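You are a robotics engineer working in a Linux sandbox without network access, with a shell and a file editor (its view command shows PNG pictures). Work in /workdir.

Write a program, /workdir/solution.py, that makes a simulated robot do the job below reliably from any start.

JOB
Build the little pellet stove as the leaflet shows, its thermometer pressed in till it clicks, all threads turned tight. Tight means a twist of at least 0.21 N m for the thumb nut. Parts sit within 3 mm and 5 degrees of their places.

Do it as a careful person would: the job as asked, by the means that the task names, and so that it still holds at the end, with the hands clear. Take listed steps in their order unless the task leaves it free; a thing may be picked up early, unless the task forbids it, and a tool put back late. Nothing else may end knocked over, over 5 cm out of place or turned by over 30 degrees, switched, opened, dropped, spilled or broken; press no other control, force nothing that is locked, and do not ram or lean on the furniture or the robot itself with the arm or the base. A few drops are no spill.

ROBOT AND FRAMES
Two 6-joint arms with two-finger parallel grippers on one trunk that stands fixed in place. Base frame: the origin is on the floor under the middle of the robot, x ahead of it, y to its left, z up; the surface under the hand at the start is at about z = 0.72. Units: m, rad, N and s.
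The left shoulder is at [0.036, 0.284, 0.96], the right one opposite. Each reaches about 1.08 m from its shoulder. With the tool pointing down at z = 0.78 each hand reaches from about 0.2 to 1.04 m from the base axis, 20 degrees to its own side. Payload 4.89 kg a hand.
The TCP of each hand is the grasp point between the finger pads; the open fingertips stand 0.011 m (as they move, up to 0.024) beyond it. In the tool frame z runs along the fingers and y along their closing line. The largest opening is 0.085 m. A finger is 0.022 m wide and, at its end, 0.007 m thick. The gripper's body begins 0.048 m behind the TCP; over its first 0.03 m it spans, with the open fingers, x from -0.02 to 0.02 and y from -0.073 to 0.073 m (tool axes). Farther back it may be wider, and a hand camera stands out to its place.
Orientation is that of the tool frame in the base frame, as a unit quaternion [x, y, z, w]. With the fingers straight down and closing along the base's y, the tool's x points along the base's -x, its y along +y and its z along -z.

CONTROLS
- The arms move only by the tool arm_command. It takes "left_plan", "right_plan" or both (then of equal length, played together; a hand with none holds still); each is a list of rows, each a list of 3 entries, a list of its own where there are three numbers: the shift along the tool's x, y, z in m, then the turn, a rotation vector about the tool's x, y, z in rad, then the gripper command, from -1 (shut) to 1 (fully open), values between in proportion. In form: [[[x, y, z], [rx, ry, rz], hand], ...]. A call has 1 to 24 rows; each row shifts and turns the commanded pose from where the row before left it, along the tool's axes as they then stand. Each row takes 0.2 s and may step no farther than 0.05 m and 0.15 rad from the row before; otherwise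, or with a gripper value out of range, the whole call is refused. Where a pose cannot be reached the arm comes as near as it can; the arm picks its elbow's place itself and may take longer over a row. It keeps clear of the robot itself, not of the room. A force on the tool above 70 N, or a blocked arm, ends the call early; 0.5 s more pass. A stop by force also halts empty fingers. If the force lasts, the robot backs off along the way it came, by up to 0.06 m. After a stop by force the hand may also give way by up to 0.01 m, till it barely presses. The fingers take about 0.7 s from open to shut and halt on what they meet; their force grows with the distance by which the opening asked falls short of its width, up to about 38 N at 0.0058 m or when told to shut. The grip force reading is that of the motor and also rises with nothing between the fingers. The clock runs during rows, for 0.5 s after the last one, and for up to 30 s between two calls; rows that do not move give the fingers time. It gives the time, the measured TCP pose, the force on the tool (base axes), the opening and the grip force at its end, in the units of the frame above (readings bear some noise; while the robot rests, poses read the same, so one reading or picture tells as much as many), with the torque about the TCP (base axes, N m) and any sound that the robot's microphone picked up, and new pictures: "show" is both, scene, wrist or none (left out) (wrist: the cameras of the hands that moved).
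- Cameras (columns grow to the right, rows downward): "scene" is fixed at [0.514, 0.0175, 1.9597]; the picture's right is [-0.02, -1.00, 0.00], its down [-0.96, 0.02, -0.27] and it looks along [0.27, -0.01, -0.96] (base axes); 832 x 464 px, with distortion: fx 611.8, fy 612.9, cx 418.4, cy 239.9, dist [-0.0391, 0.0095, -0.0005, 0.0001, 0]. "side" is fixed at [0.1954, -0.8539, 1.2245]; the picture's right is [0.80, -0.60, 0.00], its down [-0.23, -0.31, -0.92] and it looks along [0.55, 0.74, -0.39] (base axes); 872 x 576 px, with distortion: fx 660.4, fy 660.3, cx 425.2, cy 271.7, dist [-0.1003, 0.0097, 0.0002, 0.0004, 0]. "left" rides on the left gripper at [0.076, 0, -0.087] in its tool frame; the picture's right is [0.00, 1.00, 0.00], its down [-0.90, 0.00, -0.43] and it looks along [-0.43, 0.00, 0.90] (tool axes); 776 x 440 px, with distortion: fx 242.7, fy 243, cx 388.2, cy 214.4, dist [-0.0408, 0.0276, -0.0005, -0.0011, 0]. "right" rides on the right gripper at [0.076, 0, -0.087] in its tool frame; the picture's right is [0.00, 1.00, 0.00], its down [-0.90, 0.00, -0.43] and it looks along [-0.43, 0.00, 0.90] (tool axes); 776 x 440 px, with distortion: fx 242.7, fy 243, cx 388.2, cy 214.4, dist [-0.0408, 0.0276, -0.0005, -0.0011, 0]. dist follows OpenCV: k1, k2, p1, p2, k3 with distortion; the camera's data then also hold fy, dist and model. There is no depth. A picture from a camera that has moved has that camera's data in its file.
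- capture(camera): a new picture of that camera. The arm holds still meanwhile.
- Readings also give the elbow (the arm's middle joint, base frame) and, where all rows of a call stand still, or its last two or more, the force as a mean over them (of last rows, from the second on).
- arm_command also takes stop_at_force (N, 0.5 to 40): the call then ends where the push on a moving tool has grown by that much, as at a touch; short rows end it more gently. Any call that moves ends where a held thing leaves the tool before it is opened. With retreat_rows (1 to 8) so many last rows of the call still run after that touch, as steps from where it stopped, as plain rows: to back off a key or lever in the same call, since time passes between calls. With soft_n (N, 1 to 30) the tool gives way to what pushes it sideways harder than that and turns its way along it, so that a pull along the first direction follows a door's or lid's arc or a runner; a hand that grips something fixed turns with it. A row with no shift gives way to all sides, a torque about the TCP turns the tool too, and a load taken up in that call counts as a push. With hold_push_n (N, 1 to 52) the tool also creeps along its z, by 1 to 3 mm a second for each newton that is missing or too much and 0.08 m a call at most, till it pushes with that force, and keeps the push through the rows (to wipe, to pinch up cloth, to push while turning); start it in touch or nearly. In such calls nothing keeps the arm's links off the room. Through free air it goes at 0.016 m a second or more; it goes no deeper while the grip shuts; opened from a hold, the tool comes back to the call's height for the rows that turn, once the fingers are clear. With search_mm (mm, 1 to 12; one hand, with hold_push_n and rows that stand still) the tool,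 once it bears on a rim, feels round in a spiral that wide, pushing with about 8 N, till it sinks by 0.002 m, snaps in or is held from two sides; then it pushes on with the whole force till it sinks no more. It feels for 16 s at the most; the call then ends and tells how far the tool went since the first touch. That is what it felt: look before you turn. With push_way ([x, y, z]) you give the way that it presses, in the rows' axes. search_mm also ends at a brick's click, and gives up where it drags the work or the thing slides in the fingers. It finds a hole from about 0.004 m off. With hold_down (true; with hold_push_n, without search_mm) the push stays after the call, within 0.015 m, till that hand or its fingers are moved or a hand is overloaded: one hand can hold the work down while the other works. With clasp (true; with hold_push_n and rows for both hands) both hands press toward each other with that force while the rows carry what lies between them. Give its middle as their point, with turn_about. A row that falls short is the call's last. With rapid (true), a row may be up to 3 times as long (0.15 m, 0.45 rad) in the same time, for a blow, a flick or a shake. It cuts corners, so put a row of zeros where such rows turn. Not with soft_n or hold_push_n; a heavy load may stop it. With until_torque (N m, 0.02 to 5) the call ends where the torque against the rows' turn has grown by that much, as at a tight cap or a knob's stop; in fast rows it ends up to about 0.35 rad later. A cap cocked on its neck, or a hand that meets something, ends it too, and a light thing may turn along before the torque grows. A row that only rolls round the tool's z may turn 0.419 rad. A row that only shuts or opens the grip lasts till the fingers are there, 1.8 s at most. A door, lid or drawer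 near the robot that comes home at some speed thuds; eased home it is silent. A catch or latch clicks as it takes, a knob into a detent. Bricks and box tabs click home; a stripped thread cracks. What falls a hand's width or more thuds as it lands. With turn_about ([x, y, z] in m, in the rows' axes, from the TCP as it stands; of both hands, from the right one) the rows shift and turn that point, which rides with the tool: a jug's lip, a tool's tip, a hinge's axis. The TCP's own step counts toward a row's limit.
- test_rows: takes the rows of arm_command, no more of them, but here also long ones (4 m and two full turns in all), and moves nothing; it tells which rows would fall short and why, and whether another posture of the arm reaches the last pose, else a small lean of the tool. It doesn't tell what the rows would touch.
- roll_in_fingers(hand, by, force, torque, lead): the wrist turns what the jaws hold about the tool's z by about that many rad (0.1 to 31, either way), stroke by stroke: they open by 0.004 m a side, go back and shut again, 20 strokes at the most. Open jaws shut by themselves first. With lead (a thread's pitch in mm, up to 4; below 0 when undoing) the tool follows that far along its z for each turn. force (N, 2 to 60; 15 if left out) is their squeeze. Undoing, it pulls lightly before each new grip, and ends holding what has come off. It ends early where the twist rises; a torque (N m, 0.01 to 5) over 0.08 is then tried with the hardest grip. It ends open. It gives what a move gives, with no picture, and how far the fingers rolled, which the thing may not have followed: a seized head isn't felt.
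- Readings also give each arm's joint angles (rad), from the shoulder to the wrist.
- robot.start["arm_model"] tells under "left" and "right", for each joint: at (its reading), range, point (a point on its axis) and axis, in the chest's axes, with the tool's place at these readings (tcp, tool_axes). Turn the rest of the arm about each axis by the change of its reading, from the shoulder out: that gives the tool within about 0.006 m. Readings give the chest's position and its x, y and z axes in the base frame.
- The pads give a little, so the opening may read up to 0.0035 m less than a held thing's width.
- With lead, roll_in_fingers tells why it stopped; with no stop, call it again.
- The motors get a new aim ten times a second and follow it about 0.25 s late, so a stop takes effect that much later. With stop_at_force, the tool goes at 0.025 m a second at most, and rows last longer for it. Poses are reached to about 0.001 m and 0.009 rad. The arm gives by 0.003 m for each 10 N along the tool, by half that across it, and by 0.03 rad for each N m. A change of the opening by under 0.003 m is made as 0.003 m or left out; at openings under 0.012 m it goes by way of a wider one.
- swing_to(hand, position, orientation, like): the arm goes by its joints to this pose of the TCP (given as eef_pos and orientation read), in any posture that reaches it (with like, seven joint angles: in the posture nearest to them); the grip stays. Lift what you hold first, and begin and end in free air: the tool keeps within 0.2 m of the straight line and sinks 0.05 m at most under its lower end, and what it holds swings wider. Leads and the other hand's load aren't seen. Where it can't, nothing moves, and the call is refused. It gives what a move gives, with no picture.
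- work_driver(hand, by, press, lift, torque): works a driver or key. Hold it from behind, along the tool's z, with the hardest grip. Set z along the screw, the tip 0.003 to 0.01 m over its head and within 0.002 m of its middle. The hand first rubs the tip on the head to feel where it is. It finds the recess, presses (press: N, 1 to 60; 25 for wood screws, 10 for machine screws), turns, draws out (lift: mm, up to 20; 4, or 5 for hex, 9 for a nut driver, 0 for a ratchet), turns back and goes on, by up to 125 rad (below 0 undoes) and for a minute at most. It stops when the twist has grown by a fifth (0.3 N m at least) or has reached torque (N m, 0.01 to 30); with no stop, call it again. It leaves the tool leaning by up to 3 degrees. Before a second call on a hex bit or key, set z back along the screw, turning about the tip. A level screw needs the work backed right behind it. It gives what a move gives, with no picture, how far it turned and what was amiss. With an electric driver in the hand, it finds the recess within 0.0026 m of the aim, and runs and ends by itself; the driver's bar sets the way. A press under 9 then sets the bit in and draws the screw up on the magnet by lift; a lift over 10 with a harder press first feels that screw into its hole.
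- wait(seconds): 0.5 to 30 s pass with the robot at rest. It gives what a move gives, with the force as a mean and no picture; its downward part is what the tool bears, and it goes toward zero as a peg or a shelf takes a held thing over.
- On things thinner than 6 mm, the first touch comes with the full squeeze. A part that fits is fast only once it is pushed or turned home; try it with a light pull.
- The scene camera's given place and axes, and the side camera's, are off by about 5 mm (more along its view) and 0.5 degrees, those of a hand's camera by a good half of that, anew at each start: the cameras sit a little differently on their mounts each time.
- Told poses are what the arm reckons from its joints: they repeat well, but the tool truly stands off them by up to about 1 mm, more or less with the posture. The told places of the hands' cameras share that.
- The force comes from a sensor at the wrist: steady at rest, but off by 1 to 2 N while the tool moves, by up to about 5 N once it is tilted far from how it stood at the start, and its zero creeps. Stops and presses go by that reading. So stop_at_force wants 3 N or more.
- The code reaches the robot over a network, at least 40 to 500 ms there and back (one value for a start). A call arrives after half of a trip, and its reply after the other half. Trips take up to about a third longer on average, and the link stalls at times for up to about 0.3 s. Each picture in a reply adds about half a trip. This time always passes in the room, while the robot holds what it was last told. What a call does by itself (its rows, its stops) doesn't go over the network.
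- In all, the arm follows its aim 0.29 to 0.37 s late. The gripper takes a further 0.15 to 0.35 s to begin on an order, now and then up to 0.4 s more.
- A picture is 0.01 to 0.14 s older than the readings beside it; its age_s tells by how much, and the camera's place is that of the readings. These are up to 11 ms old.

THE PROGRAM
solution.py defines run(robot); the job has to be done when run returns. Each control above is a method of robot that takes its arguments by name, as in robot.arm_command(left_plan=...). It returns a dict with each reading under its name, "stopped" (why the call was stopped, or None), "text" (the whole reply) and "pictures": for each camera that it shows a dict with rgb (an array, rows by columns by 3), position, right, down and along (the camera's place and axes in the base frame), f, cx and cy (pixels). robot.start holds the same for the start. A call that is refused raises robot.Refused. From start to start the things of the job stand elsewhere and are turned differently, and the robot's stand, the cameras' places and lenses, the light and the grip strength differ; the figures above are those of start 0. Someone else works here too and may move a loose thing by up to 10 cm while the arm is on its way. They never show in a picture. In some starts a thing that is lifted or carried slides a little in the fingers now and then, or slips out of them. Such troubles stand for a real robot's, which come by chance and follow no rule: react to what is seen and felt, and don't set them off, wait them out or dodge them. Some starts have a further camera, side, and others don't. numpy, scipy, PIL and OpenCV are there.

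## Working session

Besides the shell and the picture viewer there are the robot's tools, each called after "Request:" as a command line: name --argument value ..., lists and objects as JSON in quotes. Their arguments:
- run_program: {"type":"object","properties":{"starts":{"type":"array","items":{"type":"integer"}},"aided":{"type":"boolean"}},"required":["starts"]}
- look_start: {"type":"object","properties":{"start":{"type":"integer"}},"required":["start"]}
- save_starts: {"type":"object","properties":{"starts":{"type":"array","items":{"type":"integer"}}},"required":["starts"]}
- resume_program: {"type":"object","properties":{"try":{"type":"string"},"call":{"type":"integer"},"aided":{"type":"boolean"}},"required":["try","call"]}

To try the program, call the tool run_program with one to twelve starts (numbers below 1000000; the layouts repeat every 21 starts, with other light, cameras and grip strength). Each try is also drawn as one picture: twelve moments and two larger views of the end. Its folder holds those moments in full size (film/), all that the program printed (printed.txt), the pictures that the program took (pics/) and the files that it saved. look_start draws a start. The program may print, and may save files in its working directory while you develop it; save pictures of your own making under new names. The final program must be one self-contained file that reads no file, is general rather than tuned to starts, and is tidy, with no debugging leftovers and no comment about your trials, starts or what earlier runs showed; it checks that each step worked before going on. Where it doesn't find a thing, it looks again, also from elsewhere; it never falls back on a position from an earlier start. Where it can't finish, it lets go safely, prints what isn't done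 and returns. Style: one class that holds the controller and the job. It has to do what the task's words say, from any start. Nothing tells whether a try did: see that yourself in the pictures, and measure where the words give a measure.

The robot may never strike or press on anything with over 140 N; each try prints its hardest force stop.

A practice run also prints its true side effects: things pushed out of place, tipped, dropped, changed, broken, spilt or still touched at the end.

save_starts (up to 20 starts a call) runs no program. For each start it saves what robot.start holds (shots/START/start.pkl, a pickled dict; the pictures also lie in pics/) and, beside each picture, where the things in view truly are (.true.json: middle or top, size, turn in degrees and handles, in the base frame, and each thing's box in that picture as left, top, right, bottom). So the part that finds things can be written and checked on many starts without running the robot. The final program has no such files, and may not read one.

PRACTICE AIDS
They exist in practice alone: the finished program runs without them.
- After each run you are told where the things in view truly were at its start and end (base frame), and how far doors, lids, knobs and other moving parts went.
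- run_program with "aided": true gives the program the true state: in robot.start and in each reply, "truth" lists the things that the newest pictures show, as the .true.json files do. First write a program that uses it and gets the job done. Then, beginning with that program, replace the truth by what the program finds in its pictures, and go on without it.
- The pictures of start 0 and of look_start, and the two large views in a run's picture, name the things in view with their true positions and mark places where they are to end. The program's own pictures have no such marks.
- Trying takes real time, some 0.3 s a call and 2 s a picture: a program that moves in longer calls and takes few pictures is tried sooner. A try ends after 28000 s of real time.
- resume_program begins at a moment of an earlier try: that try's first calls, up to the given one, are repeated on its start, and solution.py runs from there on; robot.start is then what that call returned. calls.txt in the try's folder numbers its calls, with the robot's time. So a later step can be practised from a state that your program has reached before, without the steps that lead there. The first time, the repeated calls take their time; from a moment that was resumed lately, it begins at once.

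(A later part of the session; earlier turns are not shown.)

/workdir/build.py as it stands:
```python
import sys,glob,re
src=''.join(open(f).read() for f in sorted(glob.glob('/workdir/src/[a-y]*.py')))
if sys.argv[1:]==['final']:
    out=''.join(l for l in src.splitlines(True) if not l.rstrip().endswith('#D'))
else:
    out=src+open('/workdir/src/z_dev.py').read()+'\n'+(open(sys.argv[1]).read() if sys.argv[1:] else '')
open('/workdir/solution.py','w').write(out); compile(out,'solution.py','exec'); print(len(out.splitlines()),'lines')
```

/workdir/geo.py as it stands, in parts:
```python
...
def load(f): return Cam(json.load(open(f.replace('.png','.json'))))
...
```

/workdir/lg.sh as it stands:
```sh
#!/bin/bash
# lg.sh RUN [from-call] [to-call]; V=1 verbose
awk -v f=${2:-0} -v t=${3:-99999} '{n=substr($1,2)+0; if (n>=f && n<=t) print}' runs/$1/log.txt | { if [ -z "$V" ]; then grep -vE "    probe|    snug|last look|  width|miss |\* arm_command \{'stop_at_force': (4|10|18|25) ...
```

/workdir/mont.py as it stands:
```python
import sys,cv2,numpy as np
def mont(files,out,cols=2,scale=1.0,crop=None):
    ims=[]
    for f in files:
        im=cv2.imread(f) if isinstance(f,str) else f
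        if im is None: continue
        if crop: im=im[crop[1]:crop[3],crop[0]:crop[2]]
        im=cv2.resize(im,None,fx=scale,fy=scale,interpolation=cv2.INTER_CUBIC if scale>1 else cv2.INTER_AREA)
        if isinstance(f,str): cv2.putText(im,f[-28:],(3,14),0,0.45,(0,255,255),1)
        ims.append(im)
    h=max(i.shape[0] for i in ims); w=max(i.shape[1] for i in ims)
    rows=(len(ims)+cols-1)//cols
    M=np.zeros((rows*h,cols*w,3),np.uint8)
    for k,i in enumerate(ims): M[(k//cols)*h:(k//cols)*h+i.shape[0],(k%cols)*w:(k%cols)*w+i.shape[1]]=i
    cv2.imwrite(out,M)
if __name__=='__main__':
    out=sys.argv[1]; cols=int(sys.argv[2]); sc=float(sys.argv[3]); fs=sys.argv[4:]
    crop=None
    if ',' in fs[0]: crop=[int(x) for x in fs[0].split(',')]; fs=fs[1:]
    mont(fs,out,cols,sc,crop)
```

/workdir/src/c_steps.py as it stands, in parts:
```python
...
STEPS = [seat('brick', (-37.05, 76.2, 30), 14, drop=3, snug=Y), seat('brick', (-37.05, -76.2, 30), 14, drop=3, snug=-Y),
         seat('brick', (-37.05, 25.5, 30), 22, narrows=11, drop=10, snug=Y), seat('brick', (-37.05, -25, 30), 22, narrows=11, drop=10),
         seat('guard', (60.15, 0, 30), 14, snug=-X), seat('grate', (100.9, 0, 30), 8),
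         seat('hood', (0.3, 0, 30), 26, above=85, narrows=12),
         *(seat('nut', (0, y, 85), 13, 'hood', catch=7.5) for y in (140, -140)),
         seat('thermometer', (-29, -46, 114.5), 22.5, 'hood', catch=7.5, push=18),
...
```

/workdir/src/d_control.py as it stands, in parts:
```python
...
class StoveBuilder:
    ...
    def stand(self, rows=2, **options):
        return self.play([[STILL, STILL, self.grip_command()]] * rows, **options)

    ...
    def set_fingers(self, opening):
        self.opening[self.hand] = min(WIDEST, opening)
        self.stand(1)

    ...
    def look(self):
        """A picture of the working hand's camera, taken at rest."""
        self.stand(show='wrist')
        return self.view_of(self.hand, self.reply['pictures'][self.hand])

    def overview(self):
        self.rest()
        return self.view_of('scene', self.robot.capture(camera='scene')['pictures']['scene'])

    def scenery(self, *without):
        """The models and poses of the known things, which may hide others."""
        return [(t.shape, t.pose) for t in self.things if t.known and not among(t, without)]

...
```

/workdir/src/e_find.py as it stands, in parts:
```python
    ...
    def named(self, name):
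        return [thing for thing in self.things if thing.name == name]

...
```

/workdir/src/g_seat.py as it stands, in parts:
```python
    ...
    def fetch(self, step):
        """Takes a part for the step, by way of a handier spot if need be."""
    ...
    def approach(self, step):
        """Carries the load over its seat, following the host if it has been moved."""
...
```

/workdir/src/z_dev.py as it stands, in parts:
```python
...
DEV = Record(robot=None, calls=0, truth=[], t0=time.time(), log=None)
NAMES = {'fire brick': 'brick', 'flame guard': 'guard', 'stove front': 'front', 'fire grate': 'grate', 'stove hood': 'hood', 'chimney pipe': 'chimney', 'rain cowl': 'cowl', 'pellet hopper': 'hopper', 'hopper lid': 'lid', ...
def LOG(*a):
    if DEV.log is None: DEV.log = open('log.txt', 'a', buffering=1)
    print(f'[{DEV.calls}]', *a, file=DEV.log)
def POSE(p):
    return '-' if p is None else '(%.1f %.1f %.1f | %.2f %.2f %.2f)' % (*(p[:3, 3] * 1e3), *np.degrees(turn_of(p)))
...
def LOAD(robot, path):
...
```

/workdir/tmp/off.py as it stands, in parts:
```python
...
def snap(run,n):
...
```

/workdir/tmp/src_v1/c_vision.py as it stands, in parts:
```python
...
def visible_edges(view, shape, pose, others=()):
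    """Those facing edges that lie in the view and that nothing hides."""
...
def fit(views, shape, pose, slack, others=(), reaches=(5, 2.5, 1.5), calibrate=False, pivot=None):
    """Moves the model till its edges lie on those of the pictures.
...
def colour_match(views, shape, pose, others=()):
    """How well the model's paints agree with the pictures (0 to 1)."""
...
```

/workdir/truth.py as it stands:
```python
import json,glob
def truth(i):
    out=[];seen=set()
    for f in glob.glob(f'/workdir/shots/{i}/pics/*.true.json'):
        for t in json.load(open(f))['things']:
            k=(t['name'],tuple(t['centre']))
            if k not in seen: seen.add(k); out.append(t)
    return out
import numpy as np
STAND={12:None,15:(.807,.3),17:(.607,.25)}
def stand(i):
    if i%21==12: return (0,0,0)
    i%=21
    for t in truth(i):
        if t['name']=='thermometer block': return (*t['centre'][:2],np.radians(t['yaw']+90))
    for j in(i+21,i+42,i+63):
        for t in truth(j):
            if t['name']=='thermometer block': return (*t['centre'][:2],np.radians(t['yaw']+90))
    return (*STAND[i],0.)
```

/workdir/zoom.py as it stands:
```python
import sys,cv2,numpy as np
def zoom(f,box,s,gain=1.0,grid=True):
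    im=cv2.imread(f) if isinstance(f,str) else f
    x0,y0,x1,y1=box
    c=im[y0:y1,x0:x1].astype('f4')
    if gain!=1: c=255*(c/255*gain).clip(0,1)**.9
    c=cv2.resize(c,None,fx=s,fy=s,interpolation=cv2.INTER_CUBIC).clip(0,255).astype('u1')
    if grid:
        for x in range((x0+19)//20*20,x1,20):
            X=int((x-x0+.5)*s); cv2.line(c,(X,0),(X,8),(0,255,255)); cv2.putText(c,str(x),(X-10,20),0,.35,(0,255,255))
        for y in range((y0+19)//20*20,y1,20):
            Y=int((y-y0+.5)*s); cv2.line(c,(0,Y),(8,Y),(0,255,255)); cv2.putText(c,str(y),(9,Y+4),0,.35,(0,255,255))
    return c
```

```bash
cd /workdir; ls runs/025_start139/pics | tail -42 | grep png | tr '\n' ' '; echo; ls runs/025_start139/snaps | grep png | tail -40 | tr '\n' ' '; grep -n "slipped" -B9 runs/025_start137/log.txt | cut -c1-170 | grep -vE "hold |parent"; grep -n "slipped" -A6 runs/025_start137/log.txt | grep find | cut -c1-170
```

```text
516_left.png 518_left.png 521_right.png 523_right.png 525_right.png 527_right.png 529_right.png 531_right.png 535_scene.png 537_left.png 539_left.png 541_left.png 543_left.png 545_left.png 547_left.png 550_right.png 552_right.png 554_right.png 556_right.png 558_right.png 560_right.png 
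0417.png 0420.png 0422.png 0424.png 0426.png 0428.png 0430.png 0432.png 0435.png 0437.png 0439.png 0441.png 0443.png 0445.png 0448.png 0450.png 0452.png 0454.png 0456.png 0458.png 0460.png 0463.png 0465.png 0467.png 0469.png 0471.png 0473.png 0476.png 0478.png 0480.png 0482.png 0484.png 0486.png 0488.png 0491.png 0493.png 0495.png 0497.png 0499.png 0501.png 71-[113]   before release [-0.35   0.378  4.549] 0.2
73-[118]   seat brick 0.99 0.99 [-0.693  0.338 -0.23 ] 0.5 err [ 1.7  0.7 -0.2] tilt 0 yaw 90.0
74-[118] == checkpoint step 0 brick t 333.8 real 279
75-[118] take brick right lean 0 open 0.08
76-[120]   find brick 0.75 of [0.75] (821.1 -240.7 720.0 | 0.00 0.00 -3.67) err [2.1 0.3 0. ] tilt 0 yaw -94.0
77-[123]   last look 0.57 (0.4 0.1 0.0 | 0.00 0.00 0.08) tool (0.2 0.3 -0.4 | -0.11 0.00 -0.12)
78-[124]   width 0.0502
79-[125]    * arm_command {} stopped in row 7 (right hand): the held thing left the tool; the commanded pose is now the measured one ["right joints allow a turn about the
80:[125] SETBACK the brick slipped out of the fingers
--
279-[372] park nut (864.4 498.0 720.0 | 0.00 0.00 15.40)
281-[377]    * arm_command {'stop_at_force': 4} stopped in row 10 (left hand): the force on the tool changed by as much as was asked; the commanded pose now lies on the r
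282-[380]   find nut 0.66 of [0.66] (865.4 497.2 720.0 | 0.00 0.00 15.40) err [ 0.4 -0.8  0.5] tilt 0 yaw -15.0
283-[380] take nut left lean 0 open 0.058
284-[382]   find nut 0.70 of [0.7] (865.5 497.6 720.0 | 0.00 0.00 15.40) err [ 0.5 -0.4  0.5] tilt 0 yaw -15.0
285-[385]   last look 0.69 (0.2 0.1 0.0 | 0.00 0.00 -0.00) tool (0.1 -0.4 -0.1 | 0.10 0.13 0.11)
286-[386]   width 0.0281
287-[388]    * arm_command {} stopped in row 5 (left hand): the held thing left the tool; the commanded pose is now the measured one ["left joints allow a turn about the 
288:[388] SETBACK the nut slipped out of the fingers
--
334-[446]   seat thermometer 0.83 0.83 [ 1.191 -0.168 -0.238] 0.4 err [ 0.3  0.2 -0.1] tilt 0 yaw -86.0
335-[446] == checkpoint step 9 thermometer t 1416.4 real 1323
336-[449]   find base 0.61 of [0.61] (735.7 64.9 720.0 | 0.00 0.00 0.15) 
337-[449] take front right lean 15 open 0.079
338-[451]   find front 0.64 of [0.64] (1052.9 -287.2 725.5 | -0.28 -4.63 -6.90) err [ 2.3  0.2 -0.3] tilt 5 yaw -97.0
339-[454]   last look 0.43 (-0.1 -0.2 0.0 | 0.01 0.71 0.07) tool (-0.0 0.3 -0.1 | 0.27 -0.57 -0.08)
340-[455]   width 0.0502
341-[457]    * arm_command {} stopped in row 19 (right hand): the held thing left the tool; the commanded pose is now the measured one ["right joints allow a turn about t
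342:[457] SETBACK the front slipped out of the fingers
83-[128]   find brick 0.90 of [0.9  0.88 0.84] (823.8 -242.1 720.0 | 0.00 0.00 -3.96) err [ 4.8 -2.1  0. ] tilt 0 yaw -94.0
85-[130]   find brick 0.77 of [0.77] (821.6 -239.7 720.0 | 0.00 0.00 -4.28) err [2.6 0.3 0. ] tilt 0 yaw -94.0
291-[391]   find nut 0.59 of [0.   0.59 0.  ] (866.5 491.4 720.0 | 0.00 0.00 0.40) err [-1.5 -2.6  0.5] tilt 0 yaw -29.0
293-[393]   find nut 0.69 of [0.69] (869.3 493.2 720.0 | 0.00 0.00 0.40) err [ 1.3 -0.8  0.5] tilt 0 yaw -29.0
344-[460]   find base 0.65 of [0.65] (735.8 64.9 720.0 | 0.00 0.00 0.14) 
346-[462]   find front 0.50 of [0.45 0.47 0.5 ] (481.8 171.6 720.0 | -0.00 0.06 0.48) err [-121.9  387.6   46. ] tilt 78 yaw -91.0
348-[464]   find front 0.08 of [0.08] (477.0 175.8 720.0 | 0.00 -0.17 -0.30) err [-126.9  391.9   46. ] tilt 78 yaw -91.0
```

```bash
cd /workdir; ls runs/025_start139/pics | grep png | tr '\n' ' ' | tail -c 1400 | head -c 500; echo; python3 - <<'E'
import glob,json
for f in sorted(glob.glob('/workdir/runs/025_start139/pics/4[23]*.json')):
    d=json.load(open(f)); print(f[-16:], d['position'])
E
```

```text
g 189_right.png 191_right.png 194_right.png 197_right.png 201_right.png 204_right.png 230_right.png 234_right.png 236_right.png 238_right.png 241_right.png 246_right.png 248_right.png 267_right.png 270_right.png 272_right.png 275_right.png 277_right.png 280_right.png 286_right.png 288_right.png 304_right.png 307_right.png 309_right.png 311_right.png 314_right.png 320_right.png 322_right.png 355_right.png 359_right.png 361_right.png 364_left.png 366_left.png 370_left.png 374_left.png 376_left.png
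cs/423_left.json [0.656, 0.2147, 0.9276]
cs/431_left.json [0.6573, 0.2115, 0.992]
cs/433_left.json [0.6986, 0.1227, 1.0108]
cs/436_left.json [0.8752, 0.5389, 0.8991]
cs/438_left.json [0.9333, 0.4668, 0.8473]
```

```bash
cd /workdir; ls runs/025_start139/pics | grep png | grep -E "^4[3-5]" | tr '\n' ' '; P=runs/025_start139/pics; ./py mont.py tmp/m.png 2 0.8 $(ls $P/4[34]*.png | sed -n '4,7p') runs/025_start133/snaps/0051.png runs/025_start133/snaps/0054.png runs/025_start133/snaps/0057.png runs/025_start133/snaps/0060.png
```

```text
431_left.png 433_left.png 436_left.png 438_left.png 441_left.png 445_left.png 448_scene.png 450_left.png 452_left.png 454_left.png 456_left.png 458_left.png 
```

View /workdir/tmp/m.png

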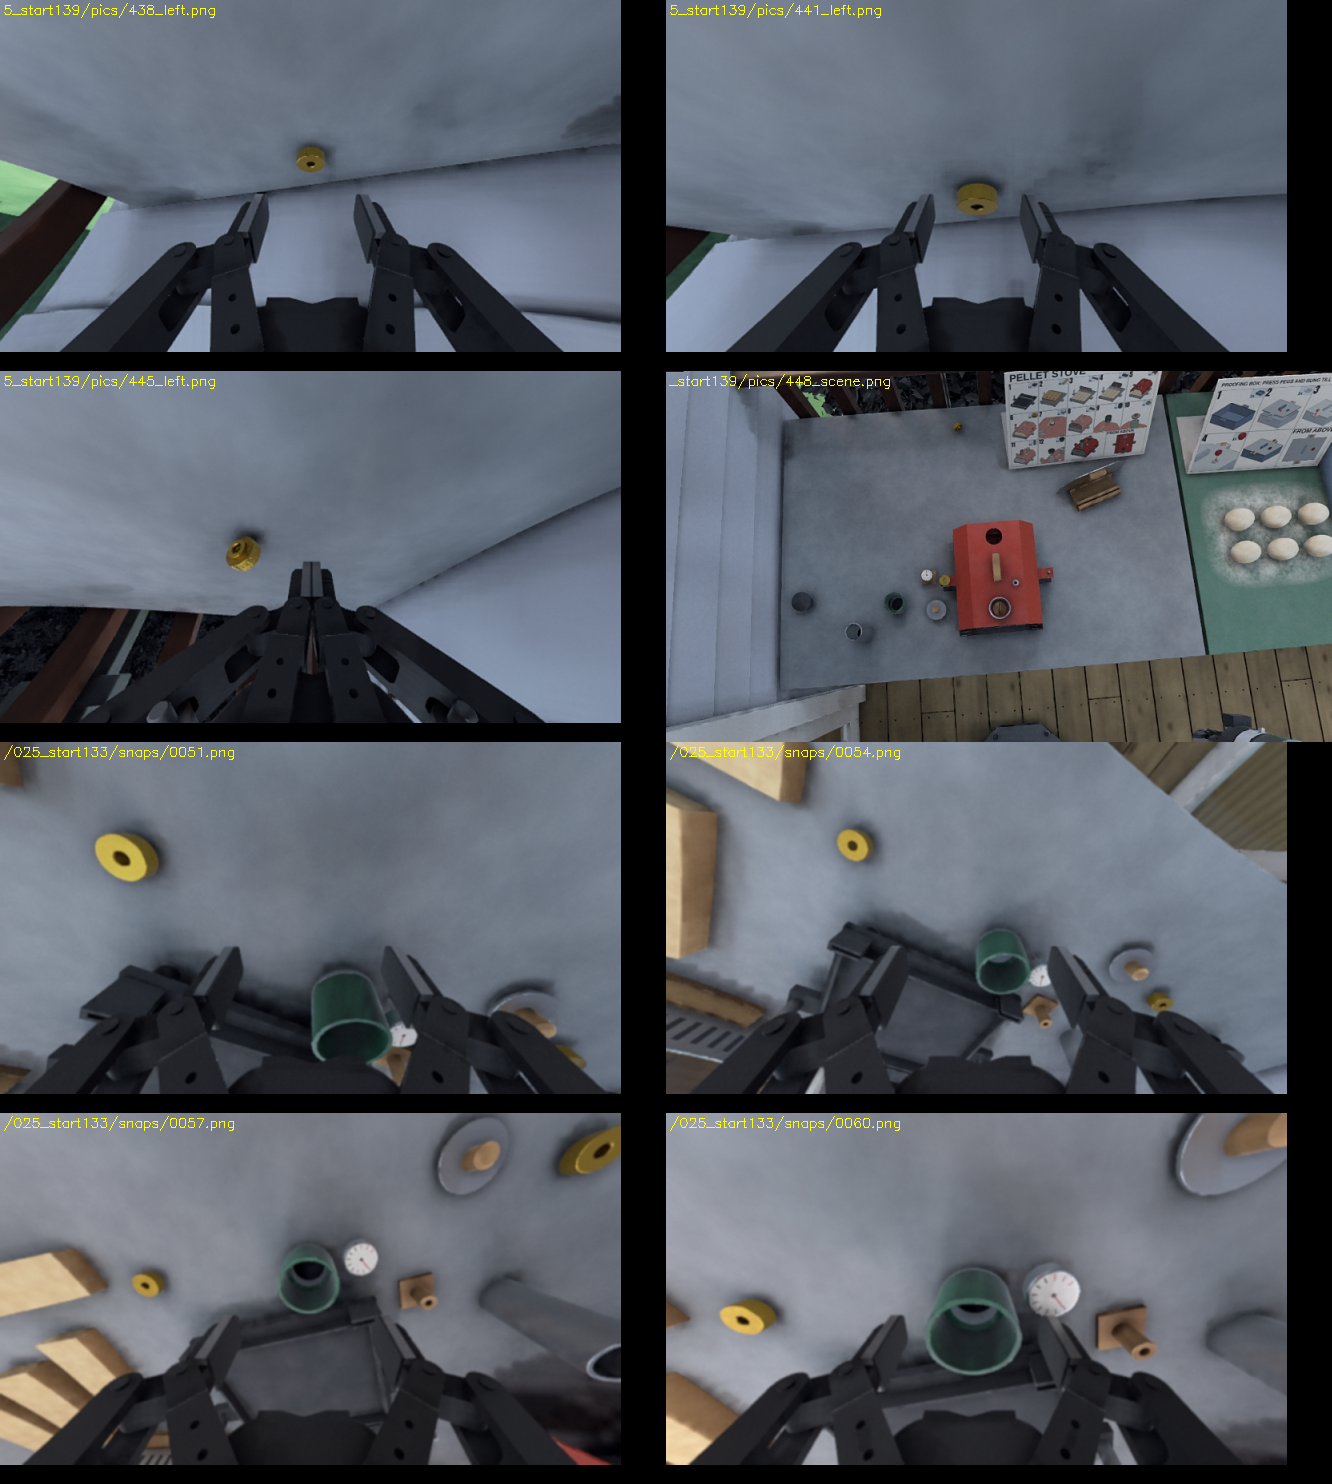

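```bash
cd /workdir; cat sub.py; cat > tmp/r1.py <<'E'
def run(robot):
    t = robot.start['time']
    src, k = ('025_start139/state_378', 8) if t < 1200 else ('025_start137/state_446', 10)
    b = LOAD(robot, f'/workdir/runs/{src}.pkl')
    close = b.close_on
    def close_on(thing, grasp):
        ok = close(thing, grasp)
        if ok:
            b.set_fingers(b.held_width - 0.002); b.stand(3); LOG('measured grip', b.width, b.reply[f'{b.hand}_grasp_force'])
        return ok
    b.close_on = close_on
    try:
        b.fetch(STEPS[k]); b.approach(STEPS[k]); b.stand(10); LOG('no slip')
    except RuntimeError as e:
        LOG('ERR', e, b.width, POSE(b.tool)); b.look(); b.robot.wait(seconds=3); b.look(); b.set_fingers(0.08); b.overview()
        LOG([t for t in DEV.truth if NAMES.get(t['name']) == STEPS[k].name])
E
python3 build.py tmp/r1.py
```

```text
def sub(p,a,b,n=1):
    p='/workdir/src/'+p+'.py'; s=open(p).read(); assert a in s,(p,a); open(p,'w').write(s.replace(a,b) if n==0 else s.replace(a,b,n))
def cut(p,a,b,new):
    p='/workdir/src/'+p+'.py'; s=open(p).read(); i=s.index(a); j=s.index(b,i) if b else len(s); open(p,'w').write(s[:i]+new+s[j:])
1806 lines
```

Request:
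resume_program --try "025_start139" --call 378 --aided true

```text
start 139: the program ran to its end; ended at 1128 s after 31 calls; force stops 0; side effects: ov base was pushed out of place; ov nut1 is still touched; picture: runs/026_start139/film.png
truly, at the start (base frame, m): fire brick middle [0.655, -0.064, 0.731], turned 159.0 degrees; fire brick middle [0.803, -0.205, 0.731], turned -94.0 degrees; fire brick middle [0.809, -0.279, 0.731], turned -88.0 degrees; fire brick middle [0.801, -0.376, 0.731], turned -89.0 degrees; flame guard middle [0.956, -0.267, 0.752], turned -71.0 degrees; stove front middle [1.006, -0.25, 0.775], turned -71.0 degrees; fire grate middle [0.865, -0.498, 0.738], turned 60.0 degrees; stove hood middle [0.989, 0.416, 0.786], turned -172.0 degrees; chimney pipe middle [0.614, 0.44, 0.77], turned 65.0 degrees; rain cowl middle [0.712, 0.606, 0.742], turned -54.0 degrees; pellet hopper middle [0.688, 0.342, 0.748], turned -81.0 degrees; hopper lid middle [0.663, 0.233, 0.734], turned -143.0 degrees; thumb nut middle [0.777, 0.337, 0.727], turned 129.0 degrees; thumb nut middle [0.975, 0.615, 0.727], turned 135.0 degrees; stove thermometer middle [0.648, 0.108, 0.738], turned 115.0 degrees; thermometer block middle [0.757, 0.25, 0.736], turned -90.0 degrees
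truly, at the end (base frame, m): fire brick middle [0.694, 0.131, 0.761], turned 90.0 degrees; fire brick middle [0.693, 0.081, 0.761], turned -90.0 degrees; fire brick middle [0.695, 0.029, 0.761], turned -89.0 degrees; fire brick middle [0.696, -0.023, 0.761], turned -89.0 degrees; flame guard middle [0.79, 0.054, 0.776], turned 90.0 degrees; stove front middle [1.005, -0.25, 0.775], turned -71.0 degrees; fire grate middle [0.832, 0.054, 0.768], turned -90.0 degrees; stove hood middle [0.735, 0.055, 0.817], turned -90.0 degrees; chimney pipe middle [0.614, 0.44, 0.77], turned 65.0 degrees; rain cowl middle [0.712, 0.606, 0.742], turned -54.0 degrees; pellet hopper middle [0.688, 0.342, 0.748], turned -81.0 degrees; hopper lid middle [0.663, 0.233, 0.734], turned -143.0 degrees; thumb nut middle [0.73, 0.195, 0.812], turned 59.0 degrees; thumb nut middle [0.731, -0.085, 0.849], turned 30.0 degrees; stove thermometer middle [0.758, 0.249, 0.747], turned 139.0 degrees; stove base middle [0.73, 0.055, 0.769], turned -90.0 degrees
```

```bash
cd /workdir; V=1 ./lg.sh 026_start139
```

```text
[378] take nut left lean 30 open 0.058
[382]   find nut 0.69 of [0.69] (974.6 613.4 720.0 | -0.20) err [-0.4 -1.6  0.5] yaw 135.0
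[382]   both 0.74 (974.5 614.0 720.0 | -0.20) err [-0.5 -1.   0.5] yaw 135.0
[385]   last look 0.7 (0.0 0.0 0.0 | 0.00) tool (-0.1 0.8 0.1 | -0.34 -0.14 -0.13)
[386]   width 0.0279
[388] measured grip 0.0279 18.1
[388] park nut (963.8 502.4 720.0 | -60.20)
[391]   hold 0.80 (-0.2 -0.3 -0.1 | 0.00 0.01 0.00) 0.82 (-0.4 -0.4 0.1 | 0.00 0.67 -0.00) F [-0.8  2.3 -2. ]
[393]    * arm_command {'stop_at_force': 4} stopped in row 9 (left hand): force
[396]   find nut 0.75 of [0.75] (963.8 500.7 720.0 | -60.20) err [-1.2 -1.3  0.5] yaw 75.0
[396] take nut left lean 0 open 0.058
[398]   find nut 0.72 of [0.72] (964.4 501.2 720.0 | -60.20) err [-0.6 -0.8  0.5] yaw 75.0
[401]   last look 0.68 (0.1 -0.0 0.0 | 0.00) tool (-0.3 0.5 0.1 | 0.16 -0.33 -0.13)
[402]   width 0.0279
[404] measured grip 0.0279 19.4
[408]   hold 0.46 (-0.1 -0.0 -0.1 | -0.00) 0.68 (-2.1 -0.6 2.1 | 0.00 0.05 -0.00) F [ 1.1  0.8 -0.6]
[408]   parent hood 0.41 (1.0 0.0 0.0 | 0.07)
[409] no slip
```

```bash
cd /workdir; cat py; cat > tmp/t1.py <<'E'
exec(open('/workdir/tmp/off.py').read())
from zoom import zoom
from mont import mont
b,v=snap('025_start141',351)
t=b.named('hood')[0]; o=b.scenery(t)
f,share=fit([v],t.shape,t.pose,(.01,.01,.0003,0,0,.06),o,(10,5,2.5,1.5))
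print(share,colour_match([v],t.shape,f,o),visible_edges(v,t.shape,f,o).part)
mont(['runs/025_start141/snaps/0351.png','runs/025_start137/snaps/0462.png','runs/025_start133/snaps/0089.png','runs/025_start133/snaps/0093.png'],'tmp/m.png',2,0.85)
E
./py tmp/t1.py
```

```text
#!/bin/bash
PYTHONPATH=/workdir:/workdir/tmp:$PYTHONPATH exec python3 "$@"
0.512484047515572 0.24951540033385025 0.5663716814159292
```

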